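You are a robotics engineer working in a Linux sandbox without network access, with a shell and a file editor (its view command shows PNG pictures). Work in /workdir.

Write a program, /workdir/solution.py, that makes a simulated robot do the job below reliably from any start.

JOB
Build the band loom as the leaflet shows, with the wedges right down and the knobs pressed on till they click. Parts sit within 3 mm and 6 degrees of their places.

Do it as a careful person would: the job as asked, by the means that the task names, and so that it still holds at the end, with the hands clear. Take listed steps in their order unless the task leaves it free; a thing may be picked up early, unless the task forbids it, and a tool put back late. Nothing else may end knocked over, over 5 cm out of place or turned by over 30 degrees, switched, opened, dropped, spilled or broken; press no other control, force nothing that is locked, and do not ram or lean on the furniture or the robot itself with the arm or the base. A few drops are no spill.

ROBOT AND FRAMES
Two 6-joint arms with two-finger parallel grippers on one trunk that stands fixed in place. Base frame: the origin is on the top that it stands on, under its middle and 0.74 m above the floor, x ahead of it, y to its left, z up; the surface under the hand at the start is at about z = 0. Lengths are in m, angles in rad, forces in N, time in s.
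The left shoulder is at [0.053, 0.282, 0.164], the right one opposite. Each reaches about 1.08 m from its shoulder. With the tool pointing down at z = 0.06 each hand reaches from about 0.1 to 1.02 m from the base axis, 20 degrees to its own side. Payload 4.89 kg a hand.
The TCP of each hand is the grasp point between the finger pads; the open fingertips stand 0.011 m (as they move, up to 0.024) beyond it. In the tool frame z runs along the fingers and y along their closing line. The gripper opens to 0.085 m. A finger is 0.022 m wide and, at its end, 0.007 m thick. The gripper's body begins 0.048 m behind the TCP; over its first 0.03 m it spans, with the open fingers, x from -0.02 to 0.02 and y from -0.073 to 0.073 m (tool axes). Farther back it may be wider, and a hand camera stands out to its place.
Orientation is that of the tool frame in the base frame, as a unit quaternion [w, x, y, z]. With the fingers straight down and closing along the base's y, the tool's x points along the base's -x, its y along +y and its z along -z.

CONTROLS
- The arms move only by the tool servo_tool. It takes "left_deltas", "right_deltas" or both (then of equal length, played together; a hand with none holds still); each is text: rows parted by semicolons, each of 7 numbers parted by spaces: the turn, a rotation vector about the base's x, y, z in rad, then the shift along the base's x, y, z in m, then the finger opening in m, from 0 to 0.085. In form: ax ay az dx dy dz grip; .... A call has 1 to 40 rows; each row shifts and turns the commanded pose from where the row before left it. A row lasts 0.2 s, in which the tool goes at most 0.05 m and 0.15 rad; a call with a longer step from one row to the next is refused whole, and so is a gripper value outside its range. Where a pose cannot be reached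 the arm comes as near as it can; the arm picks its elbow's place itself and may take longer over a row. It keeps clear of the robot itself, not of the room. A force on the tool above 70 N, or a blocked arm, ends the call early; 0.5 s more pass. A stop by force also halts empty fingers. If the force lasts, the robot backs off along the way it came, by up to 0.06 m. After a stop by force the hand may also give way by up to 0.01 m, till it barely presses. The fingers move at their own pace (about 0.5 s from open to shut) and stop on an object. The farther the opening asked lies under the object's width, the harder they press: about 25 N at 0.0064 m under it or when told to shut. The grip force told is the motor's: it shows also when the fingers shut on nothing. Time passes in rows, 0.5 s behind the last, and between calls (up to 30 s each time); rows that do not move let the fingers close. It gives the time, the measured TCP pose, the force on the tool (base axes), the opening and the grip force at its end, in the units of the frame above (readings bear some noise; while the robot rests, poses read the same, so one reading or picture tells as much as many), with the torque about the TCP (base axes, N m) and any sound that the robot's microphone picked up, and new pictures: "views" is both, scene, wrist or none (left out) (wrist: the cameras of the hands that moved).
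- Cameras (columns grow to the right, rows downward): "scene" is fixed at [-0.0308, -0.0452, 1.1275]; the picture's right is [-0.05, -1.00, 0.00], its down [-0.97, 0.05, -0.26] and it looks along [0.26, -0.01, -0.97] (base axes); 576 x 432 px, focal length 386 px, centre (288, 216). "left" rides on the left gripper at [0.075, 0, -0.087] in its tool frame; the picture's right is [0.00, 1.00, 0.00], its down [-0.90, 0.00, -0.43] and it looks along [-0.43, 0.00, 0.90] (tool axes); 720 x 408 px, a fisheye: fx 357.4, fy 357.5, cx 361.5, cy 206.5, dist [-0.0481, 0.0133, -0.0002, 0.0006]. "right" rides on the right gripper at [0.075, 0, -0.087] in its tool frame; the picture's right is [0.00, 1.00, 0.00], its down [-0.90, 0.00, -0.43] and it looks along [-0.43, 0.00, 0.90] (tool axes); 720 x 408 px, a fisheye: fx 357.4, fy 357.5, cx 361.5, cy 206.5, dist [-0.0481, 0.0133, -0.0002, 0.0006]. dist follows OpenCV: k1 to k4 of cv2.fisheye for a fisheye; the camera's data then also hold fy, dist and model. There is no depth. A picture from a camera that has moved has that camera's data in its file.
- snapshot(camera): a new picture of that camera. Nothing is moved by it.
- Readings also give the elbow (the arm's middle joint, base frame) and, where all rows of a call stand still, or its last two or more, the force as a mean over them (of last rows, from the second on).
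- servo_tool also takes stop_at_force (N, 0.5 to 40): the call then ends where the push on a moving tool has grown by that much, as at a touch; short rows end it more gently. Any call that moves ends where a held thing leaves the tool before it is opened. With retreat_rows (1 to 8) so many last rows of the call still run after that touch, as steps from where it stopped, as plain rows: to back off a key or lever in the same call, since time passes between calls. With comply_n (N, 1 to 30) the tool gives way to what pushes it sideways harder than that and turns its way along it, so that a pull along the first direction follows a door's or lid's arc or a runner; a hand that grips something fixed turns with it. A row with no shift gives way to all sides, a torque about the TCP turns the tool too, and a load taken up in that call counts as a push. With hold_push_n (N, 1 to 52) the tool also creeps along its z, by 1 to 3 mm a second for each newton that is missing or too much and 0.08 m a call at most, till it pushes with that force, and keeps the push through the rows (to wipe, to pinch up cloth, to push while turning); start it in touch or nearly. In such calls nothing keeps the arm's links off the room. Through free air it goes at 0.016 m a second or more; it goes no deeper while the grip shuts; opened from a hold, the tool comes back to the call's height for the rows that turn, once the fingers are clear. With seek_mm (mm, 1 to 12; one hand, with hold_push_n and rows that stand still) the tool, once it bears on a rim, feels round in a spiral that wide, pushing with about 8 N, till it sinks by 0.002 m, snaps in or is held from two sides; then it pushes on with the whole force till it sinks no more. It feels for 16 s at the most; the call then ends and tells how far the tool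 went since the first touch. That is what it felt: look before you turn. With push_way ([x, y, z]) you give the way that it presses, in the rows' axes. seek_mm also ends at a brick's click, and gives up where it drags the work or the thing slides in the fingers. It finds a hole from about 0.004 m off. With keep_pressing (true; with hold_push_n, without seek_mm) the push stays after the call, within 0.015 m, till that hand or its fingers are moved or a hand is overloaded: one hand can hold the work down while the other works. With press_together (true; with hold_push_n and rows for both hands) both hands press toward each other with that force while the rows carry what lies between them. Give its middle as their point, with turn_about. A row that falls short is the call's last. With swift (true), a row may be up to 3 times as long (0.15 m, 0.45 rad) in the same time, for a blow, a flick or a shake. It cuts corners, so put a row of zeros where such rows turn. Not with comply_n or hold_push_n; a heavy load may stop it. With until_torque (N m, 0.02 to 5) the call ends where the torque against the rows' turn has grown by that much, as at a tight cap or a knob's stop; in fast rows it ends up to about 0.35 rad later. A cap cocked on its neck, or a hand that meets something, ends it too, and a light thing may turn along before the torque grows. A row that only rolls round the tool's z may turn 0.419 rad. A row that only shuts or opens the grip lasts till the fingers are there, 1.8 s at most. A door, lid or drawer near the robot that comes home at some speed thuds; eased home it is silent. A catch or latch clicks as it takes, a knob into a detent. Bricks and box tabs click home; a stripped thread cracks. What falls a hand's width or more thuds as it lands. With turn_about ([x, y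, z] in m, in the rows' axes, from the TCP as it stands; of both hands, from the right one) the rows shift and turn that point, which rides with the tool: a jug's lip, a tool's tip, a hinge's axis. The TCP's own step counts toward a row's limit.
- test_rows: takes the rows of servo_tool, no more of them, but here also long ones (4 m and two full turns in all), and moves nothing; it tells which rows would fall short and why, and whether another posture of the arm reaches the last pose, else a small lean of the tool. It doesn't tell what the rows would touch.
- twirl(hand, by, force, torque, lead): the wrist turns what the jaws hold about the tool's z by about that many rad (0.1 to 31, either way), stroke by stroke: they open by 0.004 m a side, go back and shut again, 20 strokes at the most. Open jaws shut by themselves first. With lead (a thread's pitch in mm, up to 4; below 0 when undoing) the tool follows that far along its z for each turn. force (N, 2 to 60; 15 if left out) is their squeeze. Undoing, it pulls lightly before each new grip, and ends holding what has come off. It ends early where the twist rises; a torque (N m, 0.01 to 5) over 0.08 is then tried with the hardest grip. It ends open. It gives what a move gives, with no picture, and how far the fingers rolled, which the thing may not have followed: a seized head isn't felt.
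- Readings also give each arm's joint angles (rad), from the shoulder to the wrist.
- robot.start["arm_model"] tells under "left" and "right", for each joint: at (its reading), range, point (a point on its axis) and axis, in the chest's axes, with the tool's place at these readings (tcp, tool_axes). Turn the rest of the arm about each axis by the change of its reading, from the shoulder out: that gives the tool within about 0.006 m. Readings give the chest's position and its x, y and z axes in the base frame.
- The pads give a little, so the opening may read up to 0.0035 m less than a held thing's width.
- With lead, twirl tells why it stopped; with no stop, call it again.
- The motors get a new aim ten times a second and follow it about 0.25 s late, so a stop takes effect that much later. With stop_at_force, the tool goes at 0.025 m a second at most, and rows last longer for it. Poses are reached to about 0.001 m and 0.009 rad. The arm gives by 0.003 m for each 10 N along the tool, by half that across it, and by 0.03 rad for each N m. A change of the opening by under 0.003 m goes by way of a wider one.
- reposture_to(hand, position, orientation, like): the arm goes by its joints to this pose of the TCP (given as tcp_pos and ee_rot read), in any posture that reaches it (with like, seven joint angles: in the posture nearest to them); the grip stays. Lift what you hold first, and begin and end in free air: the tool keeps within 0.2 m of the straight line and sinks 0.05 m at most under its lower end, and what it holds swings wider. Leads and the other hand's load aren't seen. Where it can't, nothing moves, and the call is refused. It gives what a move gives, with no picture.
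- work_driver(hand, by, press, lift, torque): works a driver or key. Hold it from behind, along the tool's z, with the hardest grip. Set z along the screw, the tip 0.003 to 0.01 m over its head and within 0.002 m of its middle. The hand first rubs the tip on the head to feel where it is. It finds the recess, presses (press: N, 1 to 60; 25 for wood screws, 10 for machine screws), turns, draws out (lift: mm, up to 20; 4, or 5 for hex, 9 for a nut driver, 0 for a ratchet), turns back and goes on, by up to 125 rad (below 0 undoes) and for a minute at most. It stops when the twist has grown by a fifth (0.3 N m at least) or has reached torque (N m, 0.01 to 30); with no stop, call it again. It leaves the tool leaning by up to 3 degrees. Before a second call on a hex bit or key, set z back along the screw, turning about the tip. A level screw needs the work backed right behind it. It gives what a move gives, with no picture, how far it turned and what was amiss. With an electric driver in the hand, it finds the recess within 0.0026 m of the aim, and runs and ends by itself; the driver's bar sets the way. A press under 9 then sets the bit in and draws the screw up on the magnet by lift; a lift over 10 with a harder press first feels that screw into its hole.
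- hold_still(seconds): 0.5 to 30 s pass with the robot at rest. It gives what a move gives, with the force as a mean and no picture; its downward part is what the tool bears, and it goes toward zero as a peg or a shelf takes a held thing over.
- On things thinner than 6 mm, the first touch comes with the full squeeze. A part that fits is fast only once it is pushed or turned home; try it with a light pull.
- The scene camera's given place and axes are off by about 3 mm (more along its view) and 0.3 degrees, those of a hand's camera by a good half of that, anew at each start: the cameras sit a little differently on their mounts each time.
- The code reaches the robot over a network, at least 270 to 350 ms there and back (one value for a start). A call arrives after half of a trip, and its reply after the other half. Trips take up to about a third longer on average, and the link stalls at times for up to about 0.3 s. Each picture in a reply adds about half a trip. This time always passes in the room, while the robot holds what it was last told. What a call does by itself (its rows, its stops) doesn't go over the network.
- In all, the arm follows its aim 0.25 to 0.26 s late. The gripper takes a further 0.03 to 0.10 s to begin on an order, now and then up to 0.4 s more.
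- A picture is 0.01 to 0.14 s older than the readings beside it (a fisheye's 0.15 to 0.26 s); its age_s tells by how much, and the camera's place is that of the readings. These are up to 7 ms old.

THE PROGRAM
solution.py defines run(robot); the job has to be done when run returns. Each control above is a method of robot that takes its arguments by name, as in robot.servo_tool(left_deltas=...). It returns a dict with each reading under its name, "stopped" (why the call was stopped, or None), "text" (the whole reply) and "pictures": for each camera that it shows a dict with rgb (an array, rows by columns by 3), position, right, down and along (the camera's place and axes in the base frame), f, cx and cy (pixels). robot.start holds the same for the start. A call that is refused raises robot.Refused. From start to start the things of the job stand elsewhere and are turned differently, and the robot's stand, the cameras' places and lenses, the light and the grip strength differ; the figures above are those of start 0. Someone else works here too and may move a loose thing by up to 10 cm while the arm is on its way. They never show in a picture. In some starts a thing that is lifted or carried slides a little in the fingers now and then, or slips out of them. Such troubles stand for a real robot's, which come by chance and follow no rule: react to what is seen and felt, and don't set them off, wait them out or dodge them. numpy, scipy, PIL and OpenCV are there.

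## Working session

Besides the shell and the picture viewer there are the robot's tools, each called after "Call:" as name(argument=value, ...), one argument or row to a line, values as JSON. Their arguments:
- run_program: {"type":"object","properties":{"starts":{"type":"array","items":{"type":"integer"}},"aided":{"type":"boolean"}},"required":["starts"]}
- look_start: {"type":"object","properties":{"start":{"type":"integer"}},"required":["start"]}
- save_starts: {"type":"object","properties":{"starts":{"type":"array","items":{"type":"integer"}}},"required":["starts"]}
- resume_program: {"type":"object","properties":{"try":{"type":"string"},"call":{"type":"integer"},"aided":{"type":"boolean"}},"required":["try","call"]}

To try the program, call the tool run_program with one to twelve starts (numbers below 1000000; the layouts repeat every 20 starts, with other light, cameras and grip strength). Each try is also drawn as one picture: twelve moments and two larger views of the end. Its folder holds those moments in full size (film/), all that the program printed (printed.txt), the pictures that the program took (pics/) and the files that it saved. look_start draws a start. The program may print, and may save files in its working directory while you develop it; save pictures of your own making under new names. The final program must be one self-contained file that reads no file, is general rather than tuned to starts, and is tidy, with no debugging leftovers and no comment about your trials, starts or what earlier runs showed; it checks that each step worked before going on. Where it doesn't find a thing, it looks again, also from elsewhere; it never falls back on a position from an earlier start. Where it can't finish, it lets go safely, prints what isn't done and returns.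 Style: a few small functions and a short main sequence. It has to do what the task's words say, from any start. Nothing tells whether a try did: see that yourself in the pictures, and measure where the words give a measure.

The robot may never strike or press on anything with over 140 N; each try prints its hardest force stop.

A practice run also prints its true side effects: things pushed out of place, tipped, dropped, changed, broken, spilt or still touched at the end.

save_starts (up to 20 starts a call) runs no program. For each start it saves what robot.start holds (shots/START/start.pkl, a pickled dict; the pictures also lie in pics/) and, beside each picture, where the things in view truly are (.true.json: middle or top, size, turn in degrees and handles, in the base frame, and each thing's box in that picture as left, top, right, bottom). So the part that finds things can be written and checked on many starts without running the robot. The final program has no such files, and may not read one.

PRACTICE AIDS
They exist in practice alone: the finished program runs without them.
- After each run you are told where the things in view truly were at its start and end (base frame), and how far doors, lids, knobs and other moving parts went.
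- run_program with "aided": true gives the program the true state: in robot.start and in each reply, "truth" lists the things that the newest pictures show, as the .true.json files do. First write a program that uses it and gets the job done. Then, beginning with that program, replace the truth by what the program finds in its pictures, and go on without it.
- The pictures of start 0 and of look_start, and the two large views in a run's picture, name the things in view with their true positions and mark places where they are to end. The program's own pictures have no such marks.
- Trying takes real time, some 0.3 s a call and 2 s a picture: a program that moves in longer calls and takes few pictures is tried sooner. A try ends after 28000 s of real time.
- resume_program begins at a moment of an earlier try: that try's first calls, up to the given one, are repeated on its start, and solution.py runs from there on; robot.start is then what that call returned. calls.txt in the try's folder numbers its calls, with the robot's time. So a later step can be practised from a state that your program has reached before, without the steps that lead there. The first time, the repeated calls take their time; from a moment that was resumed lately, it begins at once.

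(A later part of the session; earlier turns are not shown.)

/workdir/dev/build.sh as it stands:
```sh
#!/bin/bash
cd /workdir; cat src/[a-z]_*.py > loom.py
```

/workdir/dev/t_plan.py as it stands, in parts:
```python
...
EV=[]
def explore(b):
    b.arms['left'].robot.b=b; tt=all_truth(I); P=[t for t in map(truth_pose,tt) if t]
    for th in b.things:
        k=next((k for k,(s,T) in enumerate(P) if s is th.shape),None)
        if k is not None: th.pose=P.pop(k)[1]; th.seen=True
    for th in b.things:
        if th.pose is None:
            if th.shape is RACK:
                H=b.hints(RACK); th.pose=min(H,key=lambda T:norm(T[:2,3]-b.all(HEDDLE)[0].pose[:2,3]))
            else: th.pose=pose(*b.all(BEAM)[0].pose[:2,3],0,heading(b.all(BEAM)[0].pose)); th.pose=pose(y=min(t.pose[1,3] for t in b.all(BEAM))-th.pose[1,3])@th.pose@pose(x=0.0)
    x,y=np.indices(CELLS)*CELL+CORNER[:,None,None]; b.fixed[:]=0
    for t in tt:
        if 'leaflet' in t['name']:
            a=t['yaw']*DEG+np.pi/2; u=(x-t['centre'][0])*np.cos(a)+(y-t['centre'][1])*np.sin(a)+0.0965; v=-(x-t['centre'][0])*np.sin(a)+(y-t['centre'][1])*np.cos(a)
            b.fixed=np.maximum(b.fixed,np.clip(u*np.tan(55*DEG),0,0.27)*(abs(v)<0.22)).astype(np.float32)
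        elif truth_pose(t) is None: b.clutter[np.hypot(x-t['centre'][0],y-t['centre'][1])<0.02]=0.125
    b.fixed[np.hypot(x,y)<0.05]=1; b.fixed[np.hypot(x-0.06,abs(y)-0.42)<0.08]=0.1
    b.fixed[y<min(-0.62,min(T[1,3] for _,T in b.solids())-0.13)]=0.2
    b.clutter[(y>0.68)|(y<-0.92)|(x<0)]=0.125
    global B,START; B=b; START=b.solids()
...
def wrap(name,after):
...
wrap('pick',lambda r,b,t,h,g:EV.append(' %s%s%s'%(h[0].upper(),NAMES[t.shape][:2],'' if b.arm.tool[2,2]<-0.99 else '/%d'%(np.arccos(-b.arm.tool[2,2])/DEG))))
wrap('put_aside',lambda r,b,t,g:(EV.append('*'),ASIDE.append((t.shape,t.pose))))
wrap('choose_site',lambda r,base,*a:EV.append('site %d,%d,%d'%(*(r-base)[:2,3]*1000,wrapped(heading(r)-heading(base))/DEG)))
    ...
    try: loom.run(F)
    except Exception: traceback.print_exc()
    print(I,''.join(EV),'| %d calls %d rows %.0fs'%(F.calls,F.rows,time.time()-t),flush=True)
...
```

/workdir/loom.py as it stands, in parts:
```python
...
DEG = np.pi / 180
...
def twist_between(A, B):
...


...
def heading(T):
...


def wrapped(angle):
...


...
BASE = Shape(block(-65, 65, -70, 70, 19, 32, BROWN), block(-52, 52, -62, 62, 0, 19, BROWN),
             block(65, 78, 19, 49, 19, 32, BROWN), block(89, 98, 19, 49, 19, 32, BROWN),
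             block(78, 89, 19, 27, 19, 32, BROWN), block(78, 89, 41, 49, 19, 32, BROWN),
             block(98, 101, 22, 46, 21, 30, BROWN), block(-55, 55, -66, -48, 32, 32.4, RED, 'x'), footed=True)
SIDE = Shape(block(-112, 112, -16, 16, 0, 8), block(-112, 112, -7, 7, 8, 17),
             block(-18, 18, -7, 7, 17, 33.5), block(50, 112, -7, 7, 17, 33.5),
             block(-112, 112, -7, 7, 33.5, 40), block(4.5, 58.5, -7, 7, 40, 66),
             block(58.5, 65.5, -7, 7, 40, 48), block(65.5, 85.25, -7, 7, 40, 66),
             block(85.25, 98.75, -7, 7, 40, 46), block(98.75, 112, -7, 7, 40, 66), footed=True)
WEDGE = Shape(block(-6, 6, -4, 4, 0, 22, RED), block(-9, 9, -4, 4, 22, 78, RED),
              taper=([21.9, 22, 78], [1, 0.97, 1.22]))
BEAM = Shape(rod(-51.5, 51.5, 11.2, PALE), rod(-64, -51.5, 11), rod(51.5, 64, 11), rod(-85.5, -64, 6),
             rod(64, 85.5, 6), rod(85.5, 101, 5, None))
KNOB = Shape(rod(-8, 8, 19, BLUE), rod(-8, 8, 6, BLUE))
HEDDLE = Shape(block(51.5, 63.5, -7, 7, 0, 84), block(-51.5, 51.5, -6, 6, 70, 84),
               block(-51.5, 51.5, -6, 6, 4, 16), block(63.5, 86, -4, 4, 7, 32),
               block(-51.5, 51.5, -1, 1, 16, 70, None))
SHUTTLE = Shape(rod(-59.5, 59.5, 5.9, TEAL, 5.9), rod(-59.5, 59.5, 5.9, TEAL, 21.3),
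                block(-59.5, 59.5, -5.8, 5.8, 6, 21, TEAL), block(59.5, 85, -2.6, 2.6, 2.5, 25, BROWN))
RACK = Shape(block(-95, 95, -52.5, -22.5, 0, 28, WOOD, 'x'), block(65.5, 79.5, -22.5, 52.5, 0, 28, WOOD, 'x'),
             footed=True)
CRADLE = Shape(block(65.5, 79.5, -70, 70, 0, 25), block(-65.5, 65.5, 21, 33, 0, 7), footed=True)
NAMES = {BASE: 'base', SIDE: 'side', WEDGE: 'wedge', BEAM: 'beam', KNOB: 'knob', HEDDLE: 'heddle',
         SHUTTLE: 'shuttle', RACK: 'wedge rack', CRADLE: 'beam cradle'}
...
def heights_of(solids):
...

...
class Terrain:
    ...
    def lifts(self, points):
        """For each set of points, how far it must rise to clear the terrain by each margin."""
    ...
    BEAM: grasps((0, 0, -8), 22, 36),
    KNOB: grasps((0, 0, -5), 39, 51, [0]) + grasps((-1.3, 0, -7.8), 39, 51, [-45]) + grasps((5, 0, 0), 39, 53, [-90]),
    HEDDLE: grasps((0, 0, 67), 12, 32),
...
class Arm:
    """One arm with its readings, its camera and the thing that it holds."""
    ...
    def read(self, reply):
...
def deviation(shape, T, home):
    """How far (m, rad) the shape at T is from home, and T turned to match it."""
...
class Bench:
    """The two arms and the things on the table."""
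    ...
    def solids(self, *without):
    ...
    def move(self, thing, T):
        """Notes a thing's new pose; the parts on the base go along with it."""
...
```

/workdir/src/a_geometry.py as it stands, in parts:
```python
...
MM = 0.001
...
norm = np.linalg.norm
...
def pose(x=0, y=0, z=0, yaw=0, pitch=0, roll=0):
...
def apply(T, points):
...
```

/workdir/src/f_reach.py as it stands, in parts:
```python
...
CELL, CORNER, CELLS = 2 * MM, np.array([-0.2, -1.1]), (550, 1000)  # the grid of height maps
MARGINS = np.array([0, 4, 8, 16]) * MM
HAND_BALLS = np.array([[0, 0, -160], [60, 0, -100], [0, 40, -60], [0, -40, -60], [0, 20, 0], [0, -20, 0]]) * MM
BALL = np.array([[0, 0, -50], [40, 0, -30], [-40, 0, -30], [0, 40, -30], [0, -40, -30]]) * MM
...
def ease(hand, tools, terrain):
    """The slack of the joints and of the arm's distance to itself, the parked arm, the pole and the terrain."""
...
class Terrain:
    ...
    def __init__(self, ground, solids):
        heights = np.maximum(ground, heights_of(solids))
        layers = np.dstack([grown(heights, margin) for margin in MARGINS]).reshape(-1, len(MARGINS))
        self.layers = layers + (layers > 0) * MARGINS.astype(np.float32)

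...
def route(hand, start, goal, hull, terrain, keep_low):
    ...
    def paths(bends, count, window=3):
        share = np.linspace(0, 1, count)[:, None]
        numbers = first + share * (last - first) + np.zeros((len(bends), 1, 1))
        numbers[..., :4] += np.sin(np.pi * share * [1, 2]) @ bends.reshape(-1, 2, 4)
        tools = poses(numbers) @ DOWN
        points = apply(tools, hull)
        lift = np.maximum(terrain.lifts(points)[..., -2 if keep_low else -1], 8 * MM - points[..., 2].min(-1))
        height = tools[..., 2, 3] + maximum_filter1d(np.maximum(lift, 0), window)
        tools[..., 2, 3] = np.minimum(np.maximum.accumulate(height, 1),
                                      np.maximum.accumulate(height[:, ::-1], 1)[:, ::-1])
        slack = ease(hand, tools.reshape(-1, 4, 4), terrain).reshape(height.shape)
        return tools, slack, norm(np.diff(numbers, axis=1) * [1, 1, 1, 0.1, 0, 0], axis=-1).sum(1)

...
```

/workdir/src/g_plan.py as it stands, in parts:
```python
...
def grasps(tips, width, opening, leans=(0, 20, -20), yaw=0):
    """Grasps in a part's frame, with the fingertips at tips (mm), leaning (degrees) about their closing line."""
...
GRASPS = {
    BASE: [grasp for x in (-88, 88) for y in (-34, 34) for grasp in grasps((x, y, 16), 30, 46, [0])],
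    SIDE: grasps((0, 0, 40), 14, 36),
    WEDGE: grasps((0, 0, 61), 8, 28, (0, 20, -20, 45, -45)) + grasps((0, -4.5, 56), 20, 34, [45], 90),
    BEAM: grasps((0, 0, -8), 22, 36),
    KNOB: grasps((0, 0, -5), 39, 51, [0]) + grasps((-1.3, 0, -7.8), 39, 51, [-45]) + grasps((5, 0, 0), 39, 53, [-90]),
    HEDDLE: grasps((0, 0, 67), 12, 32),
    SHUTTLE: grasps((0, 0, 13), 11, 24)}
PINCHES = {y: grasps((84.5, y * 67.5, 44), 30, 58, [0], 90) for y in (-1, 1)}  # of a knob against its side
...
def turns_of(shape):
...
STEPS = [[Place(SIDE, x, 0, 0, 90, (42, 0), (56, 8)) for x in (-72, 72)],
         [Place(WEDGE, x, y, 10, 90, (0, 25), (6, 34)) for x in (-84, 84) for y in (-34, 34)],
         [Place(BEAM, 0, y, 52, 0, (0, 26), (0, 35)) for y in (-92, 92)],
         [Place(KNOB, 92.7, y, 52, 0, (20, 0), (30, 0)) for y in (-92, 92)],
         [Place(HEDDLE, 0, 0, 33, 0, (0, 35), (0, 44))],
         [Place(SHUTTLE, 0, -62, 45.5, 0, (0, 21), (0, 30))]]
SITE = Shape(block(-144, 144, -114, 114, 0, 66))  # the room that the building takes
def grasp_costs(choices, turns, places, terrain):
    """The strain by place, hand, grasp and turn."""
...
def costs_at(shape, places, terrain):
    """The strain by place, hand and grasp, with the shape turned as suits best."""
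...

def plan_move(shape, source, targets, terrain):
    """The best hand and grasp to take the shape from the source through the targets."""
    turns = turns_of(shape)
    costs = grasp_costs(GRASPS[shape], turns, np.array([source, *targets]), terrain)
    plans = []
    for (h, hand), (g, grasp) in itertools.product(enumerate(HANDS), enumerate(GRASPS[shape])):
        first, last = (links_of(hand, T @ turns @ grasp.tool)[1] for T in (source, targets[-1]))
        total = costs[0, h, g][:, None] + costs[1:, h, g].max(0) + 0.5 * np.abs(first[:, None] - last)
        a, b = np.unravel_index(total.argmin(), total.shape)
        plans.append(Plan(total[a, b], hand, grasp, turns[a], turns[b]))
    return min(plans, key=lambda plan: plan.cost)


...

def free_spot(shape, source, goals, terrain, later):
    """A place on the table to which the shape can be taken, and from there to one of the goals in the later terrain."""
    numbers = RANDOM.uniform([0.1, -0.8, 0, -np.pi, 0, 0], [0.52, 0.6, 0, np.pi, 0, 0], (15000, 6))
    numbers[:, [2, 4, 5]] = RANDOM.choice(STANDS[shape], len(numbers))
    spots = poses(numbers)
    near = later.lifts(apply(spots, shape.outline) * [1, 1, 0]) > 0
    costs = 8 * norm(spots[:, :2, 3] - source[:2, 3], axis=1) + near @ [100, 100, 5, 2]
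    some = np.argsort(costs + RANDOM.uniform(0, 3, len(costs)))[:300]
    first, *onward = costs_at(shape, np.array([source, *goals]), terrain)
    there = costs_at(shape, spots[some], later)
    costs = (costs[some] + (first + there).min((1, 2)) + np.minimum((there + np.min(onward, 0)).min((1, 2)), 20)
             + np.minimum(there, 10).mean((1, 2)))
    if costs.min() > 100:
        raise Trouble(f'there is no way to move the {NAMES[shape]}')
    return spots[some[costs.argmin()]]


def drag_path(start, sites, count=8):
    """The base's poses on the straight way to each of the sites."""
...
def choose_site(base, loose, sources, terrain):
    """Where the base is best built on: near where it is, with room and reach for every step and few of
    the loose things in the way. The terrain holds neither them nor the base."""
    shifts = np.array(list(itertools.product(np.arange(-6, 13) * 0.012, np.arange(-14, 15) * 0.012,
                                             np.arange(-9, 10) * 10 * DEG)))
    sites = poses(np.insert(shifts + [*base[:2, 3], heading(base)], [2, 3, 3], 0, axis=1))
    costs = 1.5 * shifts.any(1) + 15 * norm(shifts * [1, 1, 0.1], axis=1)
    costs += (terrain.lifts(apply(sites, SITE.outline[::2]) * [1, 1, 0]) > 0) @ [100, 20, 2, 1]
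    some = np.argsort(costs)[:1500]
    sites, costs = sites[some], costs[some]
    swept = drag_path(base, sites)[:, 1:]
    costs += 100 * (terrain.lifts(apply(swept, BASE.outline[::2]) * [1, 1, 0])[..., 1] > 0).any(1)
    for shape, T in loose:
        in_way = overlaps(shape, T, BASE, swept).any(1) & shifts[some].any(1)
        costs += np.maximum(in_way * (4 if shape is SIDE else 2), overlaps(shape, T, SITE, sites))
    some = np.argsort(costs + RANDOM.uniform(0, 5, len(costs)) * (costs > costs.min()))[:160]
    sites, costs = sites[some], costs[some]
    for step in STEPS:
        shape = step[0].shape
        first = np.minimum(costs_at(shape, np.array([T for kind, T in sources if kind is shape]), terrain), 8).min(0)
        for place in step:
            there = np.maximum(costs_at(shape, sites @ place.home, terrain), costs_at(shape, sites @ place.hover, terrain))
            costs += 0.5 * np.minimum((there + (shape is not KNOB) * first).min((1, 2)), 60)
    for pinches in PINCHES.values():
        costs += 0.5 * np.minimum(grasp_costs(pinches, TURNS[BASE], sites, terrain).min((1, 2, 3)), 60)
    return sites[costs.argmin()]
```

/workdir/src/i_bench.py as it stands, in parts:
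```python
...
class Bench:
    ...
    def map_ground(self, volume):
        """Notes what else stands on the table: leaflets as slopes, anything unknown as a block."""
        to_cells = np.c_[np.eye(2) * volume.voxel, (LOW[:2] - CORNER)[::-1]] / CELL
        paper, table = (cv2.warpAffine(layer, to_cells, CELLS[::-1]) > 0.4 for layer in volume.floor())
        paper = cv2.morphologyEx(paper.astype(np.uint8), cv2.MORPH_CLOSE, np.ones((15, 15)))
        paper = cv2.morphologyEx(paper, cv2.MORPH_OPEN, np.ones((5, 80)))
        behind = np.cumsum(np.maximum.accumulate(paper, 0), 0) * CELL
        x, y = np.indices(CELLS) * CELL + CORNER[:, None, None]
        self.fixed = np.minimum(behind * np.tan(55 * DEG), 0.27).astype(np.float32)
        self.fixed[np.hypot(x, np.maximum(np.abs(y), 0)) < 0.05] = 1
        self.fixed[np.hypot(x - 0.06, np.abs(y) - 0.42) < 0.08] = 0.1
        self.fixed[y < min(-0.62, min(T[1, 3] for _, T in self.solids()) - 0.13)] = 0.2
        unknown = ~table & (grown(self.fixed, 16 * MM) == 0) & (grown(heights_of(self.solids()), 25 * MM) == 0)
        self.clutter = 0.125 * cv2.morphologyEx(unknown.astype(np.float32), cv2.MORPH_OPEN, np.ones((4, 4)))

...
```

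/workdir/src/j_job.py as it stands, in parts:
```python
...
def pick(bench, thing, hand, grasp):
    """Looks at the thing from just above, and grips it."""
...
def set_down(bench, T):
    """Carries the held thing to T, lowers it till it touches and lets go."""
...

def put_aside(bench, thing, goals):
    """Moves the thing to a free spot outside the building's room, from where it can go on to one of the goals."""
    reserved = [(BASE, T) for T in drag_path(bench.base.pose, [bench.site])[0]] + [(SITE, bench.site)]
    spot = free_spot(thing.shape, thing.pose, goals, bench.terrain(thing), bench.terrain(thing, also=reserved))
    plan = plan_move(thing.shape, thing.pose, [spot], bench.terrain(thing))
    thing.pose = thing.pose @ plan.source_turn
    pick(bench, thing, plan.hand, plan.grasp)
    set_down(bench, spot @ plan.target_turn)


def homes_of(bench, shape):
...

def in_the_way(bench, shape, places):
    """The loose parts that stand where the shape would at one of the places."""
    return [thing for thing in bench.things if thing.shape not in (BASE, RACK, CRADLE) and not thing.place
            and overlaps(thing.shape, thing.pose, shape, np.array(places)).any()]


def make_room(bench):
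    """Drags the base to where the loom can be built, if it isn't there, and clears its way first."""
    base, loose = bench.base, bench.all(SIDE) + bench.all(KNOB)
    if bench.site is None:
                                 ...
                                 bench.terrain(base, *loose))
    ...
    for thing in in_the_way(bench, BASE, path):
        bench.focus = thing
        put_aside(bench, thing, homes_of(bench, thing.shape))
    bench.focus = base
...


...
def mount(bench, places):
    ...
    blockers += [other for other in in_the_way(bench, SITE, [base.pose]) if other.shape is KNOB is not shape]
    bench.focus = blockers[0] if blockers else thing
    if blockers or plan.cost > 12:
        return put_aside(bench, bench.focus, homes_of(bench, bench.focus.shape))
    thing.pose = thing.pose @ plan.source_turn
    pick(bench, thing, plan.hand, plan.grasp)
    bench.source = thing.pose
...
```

```bash
cd /workdir; python3 - <<'E'
p='/workdir/src/f_reach.py'; s=open(p).read()
s=s.replace("MARGINS = np.array([0, 4, 8, 16]) * MM\n","MARGINS, HEADROOM = np.array([[0, 4, 8, 16], [-5, 4, 8, 16]]) * MM\n")
s=s.replace("layers + (layers > 0) * MARGINS.astype(np.float32)","np.maximum(layers + (layers > 0) * HEADROOM, 0).astype(np.float32)")
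open(p,'w').write(s)
p='/workdir/src/g_plan.py'; s=open(p).read()
s=s.replace("WEDGE: grasps((0, 0, 61), 8, 28, (0, 20, -20, 45, -45)) + grasps((0, -4.5, 56), 20, 34, [45], 90),","WEDGE: (grasps((0, 0, 61), 8, 28, [0]) + grasps((0, 0, 66), 8, 28, (20, -20, 45, -45))\n            + grasps((0, -4.5, 56), 20, 34, [45], 90)),")
s=s.replace("grasps((0, 0, 13), 11, 24)","grasps((0, 0, 14), 11, 22)")
open(p,'w').write(s)
p='/workdir/dev/t_plan.py'; s=open(p).read()
s=s.replace("ims=[]\n","ims=[]\nimport os\nif os.environ.get('V'): wrap('plan_move',lambda r,s,*a:EV.append('(%.1f)'%r.cost))\n_pa=loom.put_aside\ndef pa(*a):\n    if len(ASIDE)>7: raise RuntimeError('loop')\n    return _pa(*a)\nloom.put_aside=pa\n").replace("except Exception: traceback.print_exc()","except Exception: print(traceback.format_exc()[-300:])")
open(p,'w').write(s)
E
bash dev/build.sh; export OMP_NUM_THREADS=1; V=1 timeout 500 python3 dev/t_plan.py 0 2>&1 | tail -30
```

```text
^^^^^^^^^^^^
  File "/workdir/loom.py", line 1267, in mount
    return put_aside(bench, bench.focus, homes_of(bench, bench.focus.shape))
  File "/workdir/dev/t_plan.py", line 55, in pa
    if len(ASIDE)>7: raise RuntimeError('loop')
                     ^^^^^^^^^^^^^^^^^^^^^^^^^^
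RuntimeError: loop

0 site 0,24,9(0.1) Rba(0.6)(0.9)(0.9)(0.8) Rsi^9(0.6) Lsi^15(2.9)(2.9)(3.2)(3.3)(2.6)(2.6)(2.9)(2.9)(2.1)(2.1)(2.5)(2.5)(1.6)(1.6)(1.9)(1.9) Lwe^74(2.9)(3.2)(3.3)(2.6)(2.9)(2.9)(2.1)(2.5)(2.5) Lwe^74(3.2)(3.3)(2.9)(2.9) Lwe^78(3.3) Lwe^76(4.2)(4.2)(4.7)(4.7) Rbe^83(4.7) Rbe^100(inf)(inf)(inf)(7.8) Rkn/44^33(inf)(0.1) Lkn^10*(inf)(0.0) Lkn^12*(inf)(0.0) Lkn^19*(inf)(0.0) Lkn^15*(inf)(0.1) Lkn^19*(inf)(0.1) Lkn^19*(inf)(0.0) Lkn^19*(inf)(0.0) Lkn^19*(inf) | 163 calls 1254 rows 58s
```

```bash
cd /workdir; python3 - <<'E'
p='/workdir/src/g_plan.py'; s=open(p).read()
s=s.replace('''def plan_move(''','''def costs_into(place, bases, terrain):
    """The strain of setting a part in the place, by the base's pose, hand and grasp."""
    choices = GRASPS[place.shape], turns_of(place.shape)
    return np.maximum(*(grasp_costs(*choices, bases @ T, terrain) for T in (place.hover, place.home))).min(-1)


def plan_move(''')
s=s.replace('''def free_spot(shape, source, goals, terrain, later):
    """A place on the table to which the shape can be taken, and from there to one of the goals in the later terrain."""''','''def free_spot(shape, first, onward, near, terrain):
    """A spot on the table near a point, with grasps that also suit the costs (by hand and grasp) of the
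    first pick and of the onward move."""''')
s=s.replace('''    near = later.lifts(apply(spots, shape.outline) * [1, 1, 0]) > 0
    costs = 8 * norm(spots[:, :2, 3] - source[:2, 3], axis=1) + near @ [100, 100, 5, 2]
''','''    crowded = terrain.lifts(apply(spots, shape.outline) * [1, 1, 0]) > 0
    costs = 8 * norm(spots[:, :2, 3] - near[:2], axis=1) + crowded @ [100, 100, 5, 2]
''')
s=s.replace('''    first, *onward = costs_at(shape, np.array([source, *goals]), terrain)
    there = costs_at(shape, spots[some], later)
    costs = (costs[some] + (first + there).min((1, 2)) + np.minimum((there + np.min(onward, 0)).min((1, 2)), 20)
''','''    there = costs_at(shape, spots[some], terrain)
    costs = (costs[some] + (first + there).min((1, 2)) + np.minimum((there + onward).min((1, 2)), 20)
''')
s=s.replace('''            there = np.maximum(costs_at(shape, sites @ place.home, terrain), costs_at(shape, sites @ place.hover, terrain))
''','''            there = costs_into(place, sites, terrain)
''')
open(p,'w').write(s)
p='/workdir/src/j_job.py'; s=open(p).read()
a=s.index('def put_aside'); b=s.index('def in_the_way')
s=s[:a]+'''def put_aside(bench, thing):
    """Moves the thing to a free spot outside the building's room, from where it can go on to its place."""
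    shape, terrain = thing.shape, bench.terrain(thing)
    bench.focus = thing
    reserved = [(BASE, T) for T in drag_path(bench.base.pose, [bench.site])[0]] + [(SITE, bench.site)]
    filled = [other.place for other in bench.things]
    onward = [costs_into(place, bench.site[None], terrain)[0] for place in sum(STEPS, [])
              if place.shape is shape and place not in filled]
    spot = free_spot(shape, costs_at(shape, thing.pose[None], terrain)[0], np.min(onward, 0), thing.pose[:3, 3],
                     bench.terrain(thing, also=reserved))
    plan = plan_move(shape, thing.pose, [spot], terrain)
    thing.pose = thing.pose @ plan.source_turn
    pick(bench, thing, plan.hand, plan.grasp)
    set_down(bench, spot @ plan.target_turn)


'''+s[b:]
s=s.replace('''        bench.focus = thing
        put_aside(bench, thing, homes_of(bench, thing.shape))''','''        put_aside(bench, thing)''')
s=s.replace('''    bench.focus = blockers[0] if blockers else thing
    if blockers or plan.cost > 12:
        return put_aside(bench, bench.focus, homes_of(bench, bench.focus.shape))
''','''    if blockers or plan.cost > 12:
        return put_aside(bench, (blockers + [thing])[0])
    bench.focus = thing
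''')
open(p,'w').write(s)
p='/workdir/dev/t_plan.py'; s=open(p).read()
s=s.replace("lambda r,b,t,g:(EV.append('*')","lambda r,b,t:(EV.append('*')")
open(p,'w').write(s)
E
bash dev/build.sh; export OMP_NUM_THREADS=1; (timeout 570 python3 dev/t_plan.py 0 1 2 3 4 5 6 7 8 9 > o1.txt 2>&1 &) ; timeout 570 python3 dev/t_plan.py 10 11 12 13 14 15 16 17 18 19 > o2.txt 2>&1; sleep 5; cat o1.txt o2.txt | grep -v '^ ' | cut -c1-330
```

```text
0 site 0,24,9 Rba Rsi^9 Lsi^15 Lwe^74 Lwe^74 Lwe^78 Lwe^76 Rbe^83 Rbe^100 Rkn/44^33 Lkn^11* Lkn/44^9* Rkn^97 Lhe^102 Rsh/19^98 | 152 calls 1432 rows 49s
1 site -24,11,0 Lba Lsi^11 Rsi^9 Lwe^74 Lwe^74 Lwe^78 Lwe^78 Rbe^82 Rbe^98 Lkn/45^32 Rkn/45^25* Rkn^32 Lhe^102 Rsh^101 | 145 calls 1293 rows 48s
no way was found for the left arm
no way was found for the left arm
no way was found for the left arm
no way was found for the left arm
no way was found for the left arm
no way was found for the left arm
2 site 24,36,0 Rba Lsi^24 Rsi^8 Lwe^74 Lwe^48 Lwe^80 Lwe/20^74 Rbe^89 Rbe^100 Rkn/44^52 Rkn/45^10* Lkn^17 Lkn^17 Lkn^17 Lkn^17 Lkn^17 Lkn^17 | 157 calls 1240 rows 59s
no way was found for the left arm
no way was found for the left arm
no way was found for the left arm
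no way was found for the left arm
no way was found for the left arm
no way was found for the left arm
tool, goal, hull, self.terrain(arm.held), bool(arm.held))
loom.Trouble: no way was found for the left arm

3 site 36,-36,-9 Rba Rkn^11* Rsi^10 Lsi^11 Lwe^45 Lwe^74 Lwe^79 Lwe/19^77 Rbe^102 Rbe^81 Rkn/44^32 Rkn/45^16* Lkn^32 | 135 calls 1067 rows 37s
4 site 0,0,0 Rkn^74* Rsi^11 Lsi^9 Lwe^74 Lwe^74 Lwe/19^77 Lwe/19^77 Rbe^99 Lbe^82 Lkn/45^33 Lkn/44^33 Lhe/20^78 Rsh/19^115 | 134 calls 1239 rows 27s
5 site 72,12,9 Rba Rsi^40 Rsi^38 Lwe^74 Lwe^44 Lwe^44 Lwe^79 Lbe^81 Lbe^98 Lkn/45^32 Rkn/44^32 Lhe^102 Rsh^88 | 133 calls 1261 rows 28s
6 site 0,0,0 Rsi^41 Rsi^9 Lwe^74 Lwe^74 Lwe/20^79 Lwe/20^77 Rbe^83 Rbe^101 Rkn^30* Lkn/45^66 Lkn/44^21* Lkn^98 Lhe^101 Rsh^128 | 144 calls 1339 rows 32s
no way was found for the left arm
tool, goal, hull, self.terrain(arm.held), bool(arm.held))
loom.Trouble: no way was found for the left arm

7 site -24,-11,-9 Lba Rkn^14* Rsi^9 Lsi/19^42 Lwe^74 Lwe^74 Lwe^77 Lwe^77 Lbe^82 Lbe^99 Lkn/45^33 Rkn/45^15* Rkn^33 Lhe^81 Lsh/19 | 144 calls 1256 rows 32s
ch, places)
RuntimeError: loop

8 site 35,60,0 Rkn^24* Rba Rkn^24* Rsi/19^9 Rsi/20^40 Rwe^74 Rwe^74 Rwe^78 Rwe^78 Rbe^80 Rbe/19^101 Rkn/45^78 Lkn^19* Lkn^19* Lkn^13* Lkn^19* Lkn^19* Lkn^19* | 159 calls 1266 rows 42s
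9 site 0,24,20 Lba Lsi^9 Rsi^9 Lwe^74 Lwe^74 Lwe^78 Lwe/20^77 Rbe^81 Lbe^100 Rkn/45^33 Lkn/44^10* Lkn^33 Lhe^96 Rsh^80 | 145 calls 1458 rows 28s
10 site 0,0,0 Lkn^30* Lsi^25 Rsi^9 Lwe^74 Lwe^79 Lwe^75 Lwe^75 Rbe^86 Lbe^101 Lkn/45^10* Rkn^33 Lkn/44^19* Lkn^78 Lhe/20^101 Lsh^128 | 155 calls 1557 rows 54s
11 site 36,0,20 Rkn/45^10* Rba Lkn^9* Lsi^40 Rsi^40 Lwe^76 Lwe^92 Lwe^74 Lwe^75 Lbe^91 Lbe^102 Rkn^79 Lkn/45^10* Lkn^76 Lhe^102 Rsh/20^130 | 159 calls 1502 rows 57s
12 site 36,24,-9 Lba Lsi^38 Lsi/20^36 Lwe^74 Lwe^74 Lwe^44 Lwe^78 Lbe^81 Lbe^98 Rkn/44^33 Lkn/45^33 Lhe^101 Rsh^86 | 132 calls 1223 rows 41s
there is no way to move the shuttle
there is no way to move the shuttle
there is no way to move the shuttle
there is no way to move the shuttle
there is no way to move the shuttle
there is no way to move the shuttle
13 site 60,48,29 Rba Rkn^9* Rsi^23 Rsi^40 Lwe^46 Lwe^74 Lwe^79 Rwe^96 Lbe^80 Lbe^96 Lkn/45^32 Rkn/44^27 Lhe^102 | 146 calls 1324 rows 34s
ch, places)
RuntimeError: loop

14 site 60,24,-19 Rkn^9* Rkn^23* Rba Rsi^8 Rsi/19^9 Rwe^74 Rwe^79 Rwe^74 Rwe/20^74 Rbe/20^83 Rbe/20^99 Rkn/45^10* Rkn^80 Rkn^13* Rkn^19* Rkn^19* Rkn^19* Rkn^19* | 158 calls 1254 rows 46s
15 site -12,-11,0 Rba Rsi^9 Lsi^36 Lwe^74 Lwe^74 Lwe^78 Lwe^78 Rbe^81 Rbe^101 Rkn/44^33 Lkn/44^57* Rkn^33 Lhe^80 Lsh^127 | 142 calls 1328 rows 37s
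16 site 0,0,0 Rkn^30* Rkn^22* Lsi^8 Rsi^8 Lwe^74 Lwe^74 Lwe^74 Rwe^79 Lbe^92 Lbe^100 Rkn/45^19* Rkn^78 Rkn/45^13* Lkn^76 Lhe^103 Lsh^130 | 162 calls 1594 rows 40s
17 site 0,0,0 Rkn^11* Lkn^10* Rsi^10 Lsi^41 Lwe^44 Lwe^44 Lwe^78 Lwe/20^78 Rbe^81 Rbe/19^79 Rkn/45^33 Lkn/44^35 Lhe^102 Rsh^99 | 143 calls 1270 rows 31s
18 site 48,-36,0 Lba Lsi^41 Lsi^26 Lwe^76 Lwe^74 Lwe^79 Lwe^44 Rbe^92 Lbe^100 Rkn/45^17* Rkn^67 Rkn/45^10* Lkn^77 Lhe/19^102 Rsh/20^127 | 155 calls 1524 rows 31s
19 site 0,48,30 Lba Lsi^9 Rsi^39 Lwe^74 Lwe^48 Lwe/20^78 Lwe/20^97 Rbe^79 Rbe^80 Rkn/44^39 Lkn/44^10* Lkn^32 Lhe/20^99 Rsh/19^10* Rsh^80 | 152 calls 1401 rows 26s
```

```bash
cd /workdir; python3 - <<'E'
p='/workdir/src/f_reach.py'; s=open(p).read()
s=s.replace("""        slack = ease(hand, tools.reshape(-1, 4, 4), terrain).reshape(height.shape)
""","""        slack = np.minimum(ease(hand, tools.reshape(-1, 4, 4), terrain).reshape(height.shape),
                           (norm(points[..., :2], axis=-1).min(-1) - 0.035) / 0.02)
""")
open(p,'w').write(s)
p='/workdir/src/i_bench.py'; s=open(p).read()
s=s.replace("""        self.fixed[np.hypot(x, np.maximum(np.abs(y), 0)) < 0.05] = 1
        self.fixed[np.hypot(x - 0.06, np.abs(y) - 0.42) < 0.08] = 0.1
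""","""        self.fixed[(np.hypot(x, y) < 0.05) | (np.hypot(x - 0.06, np.abs(y) - 0.42) < 0.08)] = 0.1  # the robot's feet
""")
open(p,'w').write(s)
p='/workdir/dev/t_plan.py'; s=open(p).read()
s=s.replace("b.fixed[np.hypot(x,y)<0.05]=1;","b.fixed[np.hypot(x,y)<0.05]=0.1;")
s=s.replace("def pa(*a):\n    if len(ASIDE)>7: raise RuntimeError('loop')","""def pa(*a):
    if len(ASIDE)>6:
        b,t=a; filled=[o.place for o in b.things]
        for p in sum(STEPS,[]):
            if p.shape is t.shape and p not in filled:
                print('into',np.round((b.site@p.home)[:3,3],2),np.round(costs_into(p,b.site[None],b.terrain(t))[0],1).tolist(),np.round(costs_into(p,b.site[None],b.terrain(b.base,*[o for o in b.things if o.place or o.shape is KNOB]))[0],1).tolist())
        print('at',np.round(t.pose[:3,3],3),np.round(costs_at(t.shape,t.pose[None],b.terrain(t))[0],1).tolist())
        raise RuntimeError('loop')""")
open(p,'w').write(s)
p='/workdir/src/g_plan.py'; s=open(p).read()
s=s.replace("grasps((0, 0, 14), 11, 22)","grasps((0, 0, 14), 11, 22, (0, 20, -20, 40, -40))")
open(p,'w').write(s)
E
bash dev/build.sh; export OMP_NUM_THREADS=1; (timeout 570 python3 dev/t_plan.py 2 3 7 > o1.txt 2>&1 &) ; timeout 570 python3 dev/t_plan.py 8 13 14 > o2.txt 2>&1; sleep 5; cat o1.txt o2.txt | grep -v '^ ' | cut -c1-330
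```

```text
2 site 12,12,-9 Lba Lsi^41 Rsi^38 Lwe^74 Lwe^48 Lwe^48 Lwe/20^74 Rbe^88 Rbe^99 Rkn/45^11* Lkn^97 Lkn/44^10* Rkn^96 Lhe^103 Rsh/19^128 | 154 calls 1438 rows 41s
3 site 36,-36,-9 Rba Rkn^12* Rsi^10 Lsi^11 Lwe^43 Lwe^74 Lwe^78 Lwe/19^76 Rbe^102 Rbe^80 Rkn/44^32 Lkn/44^11* Lkn^32 Lhe^100 Rsh^81 | 150 calls 1302 rows 40s
7 site -24,-11,-9 Lba Rkn^24* Rsi^9 Lsi/19^40 Lwe^74 Lwe^74 Lwe^78 Lwe^79 Lbe^83 Lbe^79 Lkn/45^33 Rkn/44^21* Rkn^33 Lhe^81 Rsh/40^112 | 150 calls 1316 rows 42s
into [ 0.24 -0.3   0.05] [[inf, inf, inf, inf, inf, inf], [inf, inf, inf, inf, inf, inf]] [[inf, inf, inf, inf, inf, inf], [3.2, 3.2, 2.1, 2.1, inf, inf]]
at [0.501 0.04  0.006] [[inf, inf, 1.7, 1.7, 0.0, 0.0], [inf, inf, 1.7, 1.8, 0.1, 0.1]]
~~~^^^
RuntimeError: loop

8 site 35,47,0 Rkn^24* Rba Rkn^24* Rsi/19^9 Rsi/19^38 Rwe^74 Rwe^74 Rwe^78 Rwe^76 Rbe^80 Rbe/19^99 Rkn/45^35 Lkn^19* Lkn^15* Lkn^19* Lkn^19* Lkn^19* | 151 calls 1145 rows 47s
13 site 84,60,29 Rba Rkn/45^14* Rsi^9 Lsi^40 Lwe^47 Lwe^74 Lwe^74 Lwe^77 Lbe^80 Lbe^99 Rkn^32 Lkn/45^32 Lhe^103 Rsh/40^9* Rsh^87 | 149 calls 1425 rows 38s
into [ 0.23 -0.39  0.05] [[inf, inf, inf, inf, inf, inf], [inf, inf, inf, inf, inf, inf]] [[inf, inf, inf, inf, inf, inf], [inf, inf, 4.6, 2.3, inf, inf]]
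at [ 0.49  -0.074  0.006] [[inf, inf, 1.8, 1.8, 0.2, 0.2], [inf, inf, 1.6, 1.7, 0.0, 0.0]]
~~~^^^
RuntimeError: loop

14 site 60,47,-19 Rkn^10* Rba Rkn^28* Rsi^8 Rsi/20^38 Rwe^74 Rwe^76 Rwe/20^74 Rwe/20^74 Rbe/20^84 Rbe/20^100 Rkn/45^9* Rkn^79 Rkn^19* Rkn^19* Rkn^19* Rkn^19* | 150 calls 1186 rows 52s
```

```bash
cd /workdir; df -h . | tail -1; du -sh runs; ls runs/017_start0 runs/017_start0/pics | head -20; python3 - <<'E'
p='/workdir/src/g_plan.py'; s=open(p).read()
s=s.replace("KNOB: grasps((0, 0, -5), 39, 51, [0])","KNOB: grasps((3, 0, -5), 39, 51, [0])")
open(p,'w').write(s)
E
cat > dev/hooks.py <<'E'


# ======================= development hooks
import pickle as _pk, time as _tm, sys as _sys, traceback as _tb
_LOG = open('log.txt', 'w'); _VIEWS = []; _FITS = []; _ST = dict(truth=None, calls=0, t=0)
def _log(*a): print('[%d]' % _ST['calls'], *a, file=_LOG, flush=True)
def _r(v, k=1000, d=1): return ' '.join(('%.' + str(d) + 'f') % (x * k) for x in np.ravel(v))
_TN = {BASE: 'loom base', SIDE: 'loom side', WEDGE: 'loom wedge', BEAM: 'loom beam', KNOB: 'beam knob', HEDDLE: 'heddle', SHUTTLE: 'stick shuttle', RACK: 'wedge holder', CRADLE: 'beam holder'}
def _terr(shape, T, views):
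    c = apply(T, shape.middle[None])[0]
    L = [np.array(t['centre']) for v in views for t in (v.truth or []) if t['name'] == _TN[shape]]
    if not L: return ''
    return 'err ' + _r(c - min(L, key=lambda p: norm(p - c)), d=0)
class _Robot:
    def __init__(s, r): s.r = r; s.start = r.start; s.Refused = r.Refused
    def __getattr__(s, n):
        def f(**k):
            d = getattr(s.r, n)(**k); _ST['calls'] += 1
            if d.get('pictures'): _ST['truth'] = d.get('truth')
            if 't' in d: _ST['t'] = d['t']; _ST['last'] = d
            extra = [l[:110] for l in d.get('text', '').split('\n') if l.startswith('heard') or 'reach' in l]
            if d.get('stopped') or extra: _log('      !', str(d.get('stopped'))[:60], extra)
            return d
        return f
_view = Arm.view
def _v(s):
    v = _view(s); v.truth = _ST['truth']; v.index = len(_VIEWS); v.hand = s.hand
    _VIEWS.append(dict(pic={k: x for k, x in v.picture.items() if k != 'rgb'}, tool=v.tool, opening=v.opening, hand=s.hand, truth=v.truth, call=_ST['calls']))
    return v
Arm.view = _v
_fit = fit
def fit(shape, T, views, others, freedom):
    f = _fit(shape, T, views, others, freedom); who = _sys._getframe(1).f_code.co_name
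    if who in ('refit', 'look_in_hand'):
        up = _sys._getframe(2).f_code.co_name if who == 'refit' else 'hand'
        d = twist_between(T, f.pose); m = apply(f.pose, shape.middle[None]) - apply(T, shape.middle[None])
        _log('    fit#%d %s %s v%s q%.2f n%d d %s / %s' % (len(_FITS), up[:6], NAMES[shape], ','.join(str(v.index) for v in views), f.quality, f.count, _r(m @ T[:3, :3]), _r(d[:3] @ T[:3, :3], 1 / DEG)), _terr(shape, f.pose, views))
        _FITS.append(dict(who=up, shape=NAMES[shape], T=T, views=[v.index for v in views], cams=[v.camera for v in views], others=[(NAMES[s], P) for s, P in others], freedom=freedom, result=tuple(f)))
    return f
def _wrap(obj, name, before=None, after=None):
    f = obj[name] if isinstance(obj, dict) else getattr(obj, name)
    def g(*a, **k):
        if before: _log(before(*a, **k))
        r = f(*a, **k)
        if after: _log(after(r, *a, **k))
        return r
    g.__name__ = name
    obj.__setitem__(name, g) if isinstance(obj, dict) else setattr(obj, name, g)
_G = globals()
_wrap(_G, 'search', after=lambda r, s, vol, *a: '  search %s q%.2f n%d at %s %s' % (NAMES[s], r.quality, r.count, _r(r.pose[:3, 3], d=0), _terr(s, r.pose, vol.views)))
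_wrap(_G, 'calibrate', after=lambda r, T, v: 'calibrate %s %s' % (['%s | %s' % (_r(twist_between(np.eye(4), c)[:3]), _r(c[:3, 3])) for c in r[1].values()], _terr(BASE, r[0], sum(v.values(), []))))
_wrap(_G, 'choose_site', after=lambda r, base, *a: 'site %s %d' % (_r((r - base)[:2, 3], d=0), wrapped(heading(r) - heading(base)) / DEG))
_wrap(_G, 'pick', before=lambda b, t, h, g: 'PICK %s %s at %s lean %d t=%d cpu=%d' % (NAMES[t.shape], h, _r(t.pose[:3, 3], d=0), np.arccos(np.clip(-(t.pose @ g.tool)[2, 2], -1, 1)) / DEG, _ST['t'], _tm.process_time()))
_wrap(_G, 'put_aside', before=lambda b, t: 'ASIDE ' + NAMES[t.shape])
_wrap(_G, 'insert', before=lambda b, p, t: '  insert %s' % _r(p.home[:3, 3], d=0))
_wrap(_G, 'recover', before=lambda b, *a: 'RECOVER %s' % _sys.exc_info()[1])
_wrap(_G, 'sits', after=lambda r, b, t, p, *a: '  sits %s %s %s' % (NAMES[t.shape], r, _r(np.array(deviation(t.shape, t.pose, b.base.pose @ p.home)[:2]) * [1000, 1 / DEG], 1)))
_wrap(Arm, 'push', after=lambda r, s, sh, *a: '    push %.0f left %.1f f %s' % (norm(sh) * 1000, r * 1000, _r(_ST['last'][s.hand + '_ft_force'], 1)))
_wrap(Arm, 'grip', after=lambda r, s, o: '    grip %.0f -> %.1f' % (o * 1000, s.width * 1000))
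_wrap(Arm, 'settle', after=lambda r, s, g: '    settle %s' % _r(twist_between(s.tool, g)))
_mg = Bench.map_ground
def _m(s, vol):
    _mg(s, vol); h = np.maximum(np.maximum(s.fixed, s.clutter), heights_of(s.solids()))
    cv2.imwrite('ground.png', (np.sqrt(np.clip(h / 0.27, 0, 1)) * 255).astype(np.uint8)[::-1, ::-1])
Bench.map_ground = _m
_run = run
def run(robot):
    try: _run(_Robot(robot))
    except Exception: _log('CRASH', _tb.format_exc()); print('CRASH')
    _log('END t=%d cpu=%d' % (_ST['t'], _tm.process_time()))
    _pk.dump(dict(views=_VIEWS, fits=_FITS), open('dump.pkl', 'wb'))
E
cat > dev/mk.sh <<'E'
#!/bin/bash
cd /workdir; bash dev/build.sh; cat loom.py dev/hooks.py > solution.py; python3 -m py_compile solution.py
E
bash dev/mk.sh
```

```text
/dev/vda        252G  2.2G   79G   3% /
789M	runs
runs/017_start0:
calls.txt
film
film.png
log.txt
pics
printed.txt
shots.pkl
solution.py

runs/017_start0/pics:
000_left.json
000_left.png
000_right.json
000_right.png
000_scene.json
000_scene.png
006_left.json
006_left.png
010_left.json
```

Call:
run_program(
  starts=[0],
  aided=true,
)

```text
start 0: the program ran to its end; ended at 755 s after 276 calls; force stops 0; side effects: none; picture: runs/019_start0/film.png
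truly, at the start (base frame, m): loom base middle [0.29, -0.06, 0.016], turned -102.0 degrees; loom side middle [0.296, 0.104, 0.033], turned -99.0 degrees; loom side middle [0.335, -0.229, 0.033], turned -88.0 degrees; loom wedge middle [0.159, 0.182, 0.045], turned -83.0 degrees; loom wedge middle [0.208, 0.188, 0.045], turned -83.0 degrees; loom wedge middle [0.258, 0.194, 0.045], turned -83.0 degrees; loom wedge middle [0.308, 0.2, 0.045], turned -83.0 degrees; heddle middle [0.225, 0.26, 0.05], turned 7.0 degrees; loom beam middle [0.318, -0.287, 0.02], turned -89.0 degrees; loom beam middle [0.319, -0.342, 0.02], turned -89.0 degrees; stick shuttle middle [0.269, -0.504, 0.014], turned 4.0 degrees; beam knob middle [0.441, 0.007, 0.008], turned -9.0 degrees; beam knob middle [0.463, -0.137, 0.008], turned -81.0 degrees; loom leaflet middle [0.599, -0.07, 0.133], turned -90.0 degrees; beam holder middle [0.327, -0.339, 0.013], turned -89.0 degrees; yarn peg middle [0.43, 0.38, 0.058], turned -90.0 degrees
truly, at the end (base frame, m): loom base middle [0.288, -0.039, 0.016], turned -92.0 degrees; loom side middle [0.291, 0.034, 0.033], turned -91.0 degrees; loom side middle [0.286, -0.112, 0.033], turned -92.0 degrees; loom wedge middle [0.32, -0.125, 0.049], turned -92.0 degrees; loom wedge middle [0.252, -0.122, 0.049], turned -92.0 degrees; loom wedge middle [0.257, 0.046, 0.049], turned -91.0 degrees; loom wedge middle [0.325, 0.045, 0.049], turned -91.0 degrees; heddle middle [0.225, 0.259, 0.05], turned 7.0 degrees; loom beam middle [0.38, -0.047, 0.052], turned -2.0 degrees; loom beam middle [0.196, -0.045, 0.052], turned -2.0 degrees; stick shuttle middle [0.269, -0.504, 0.014], turned 4.0 degrees; beam knob middle [0.501, 0.026, 0.008], turned -150.0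 degrees; beam knob middle [0.377, -0.132, 0.052], turned 178.0 degrees; yarn peg middle [0.43, 0.38, 0.058], turned -90.0 degrees; yarn peg middle [0.37, 0.38, 0.058], turned -90.0 degrees; yarn peg middle [0.31, 0.38, 0.058], turned -90.0 degrees
the knob is not where it was
the fingers met something on their way to the knob
the fingers met something on their way to the knob
the fingers met something on their way to the knob
the fingers met something on their way to the knob
the fingers met something on their way to the knob
```

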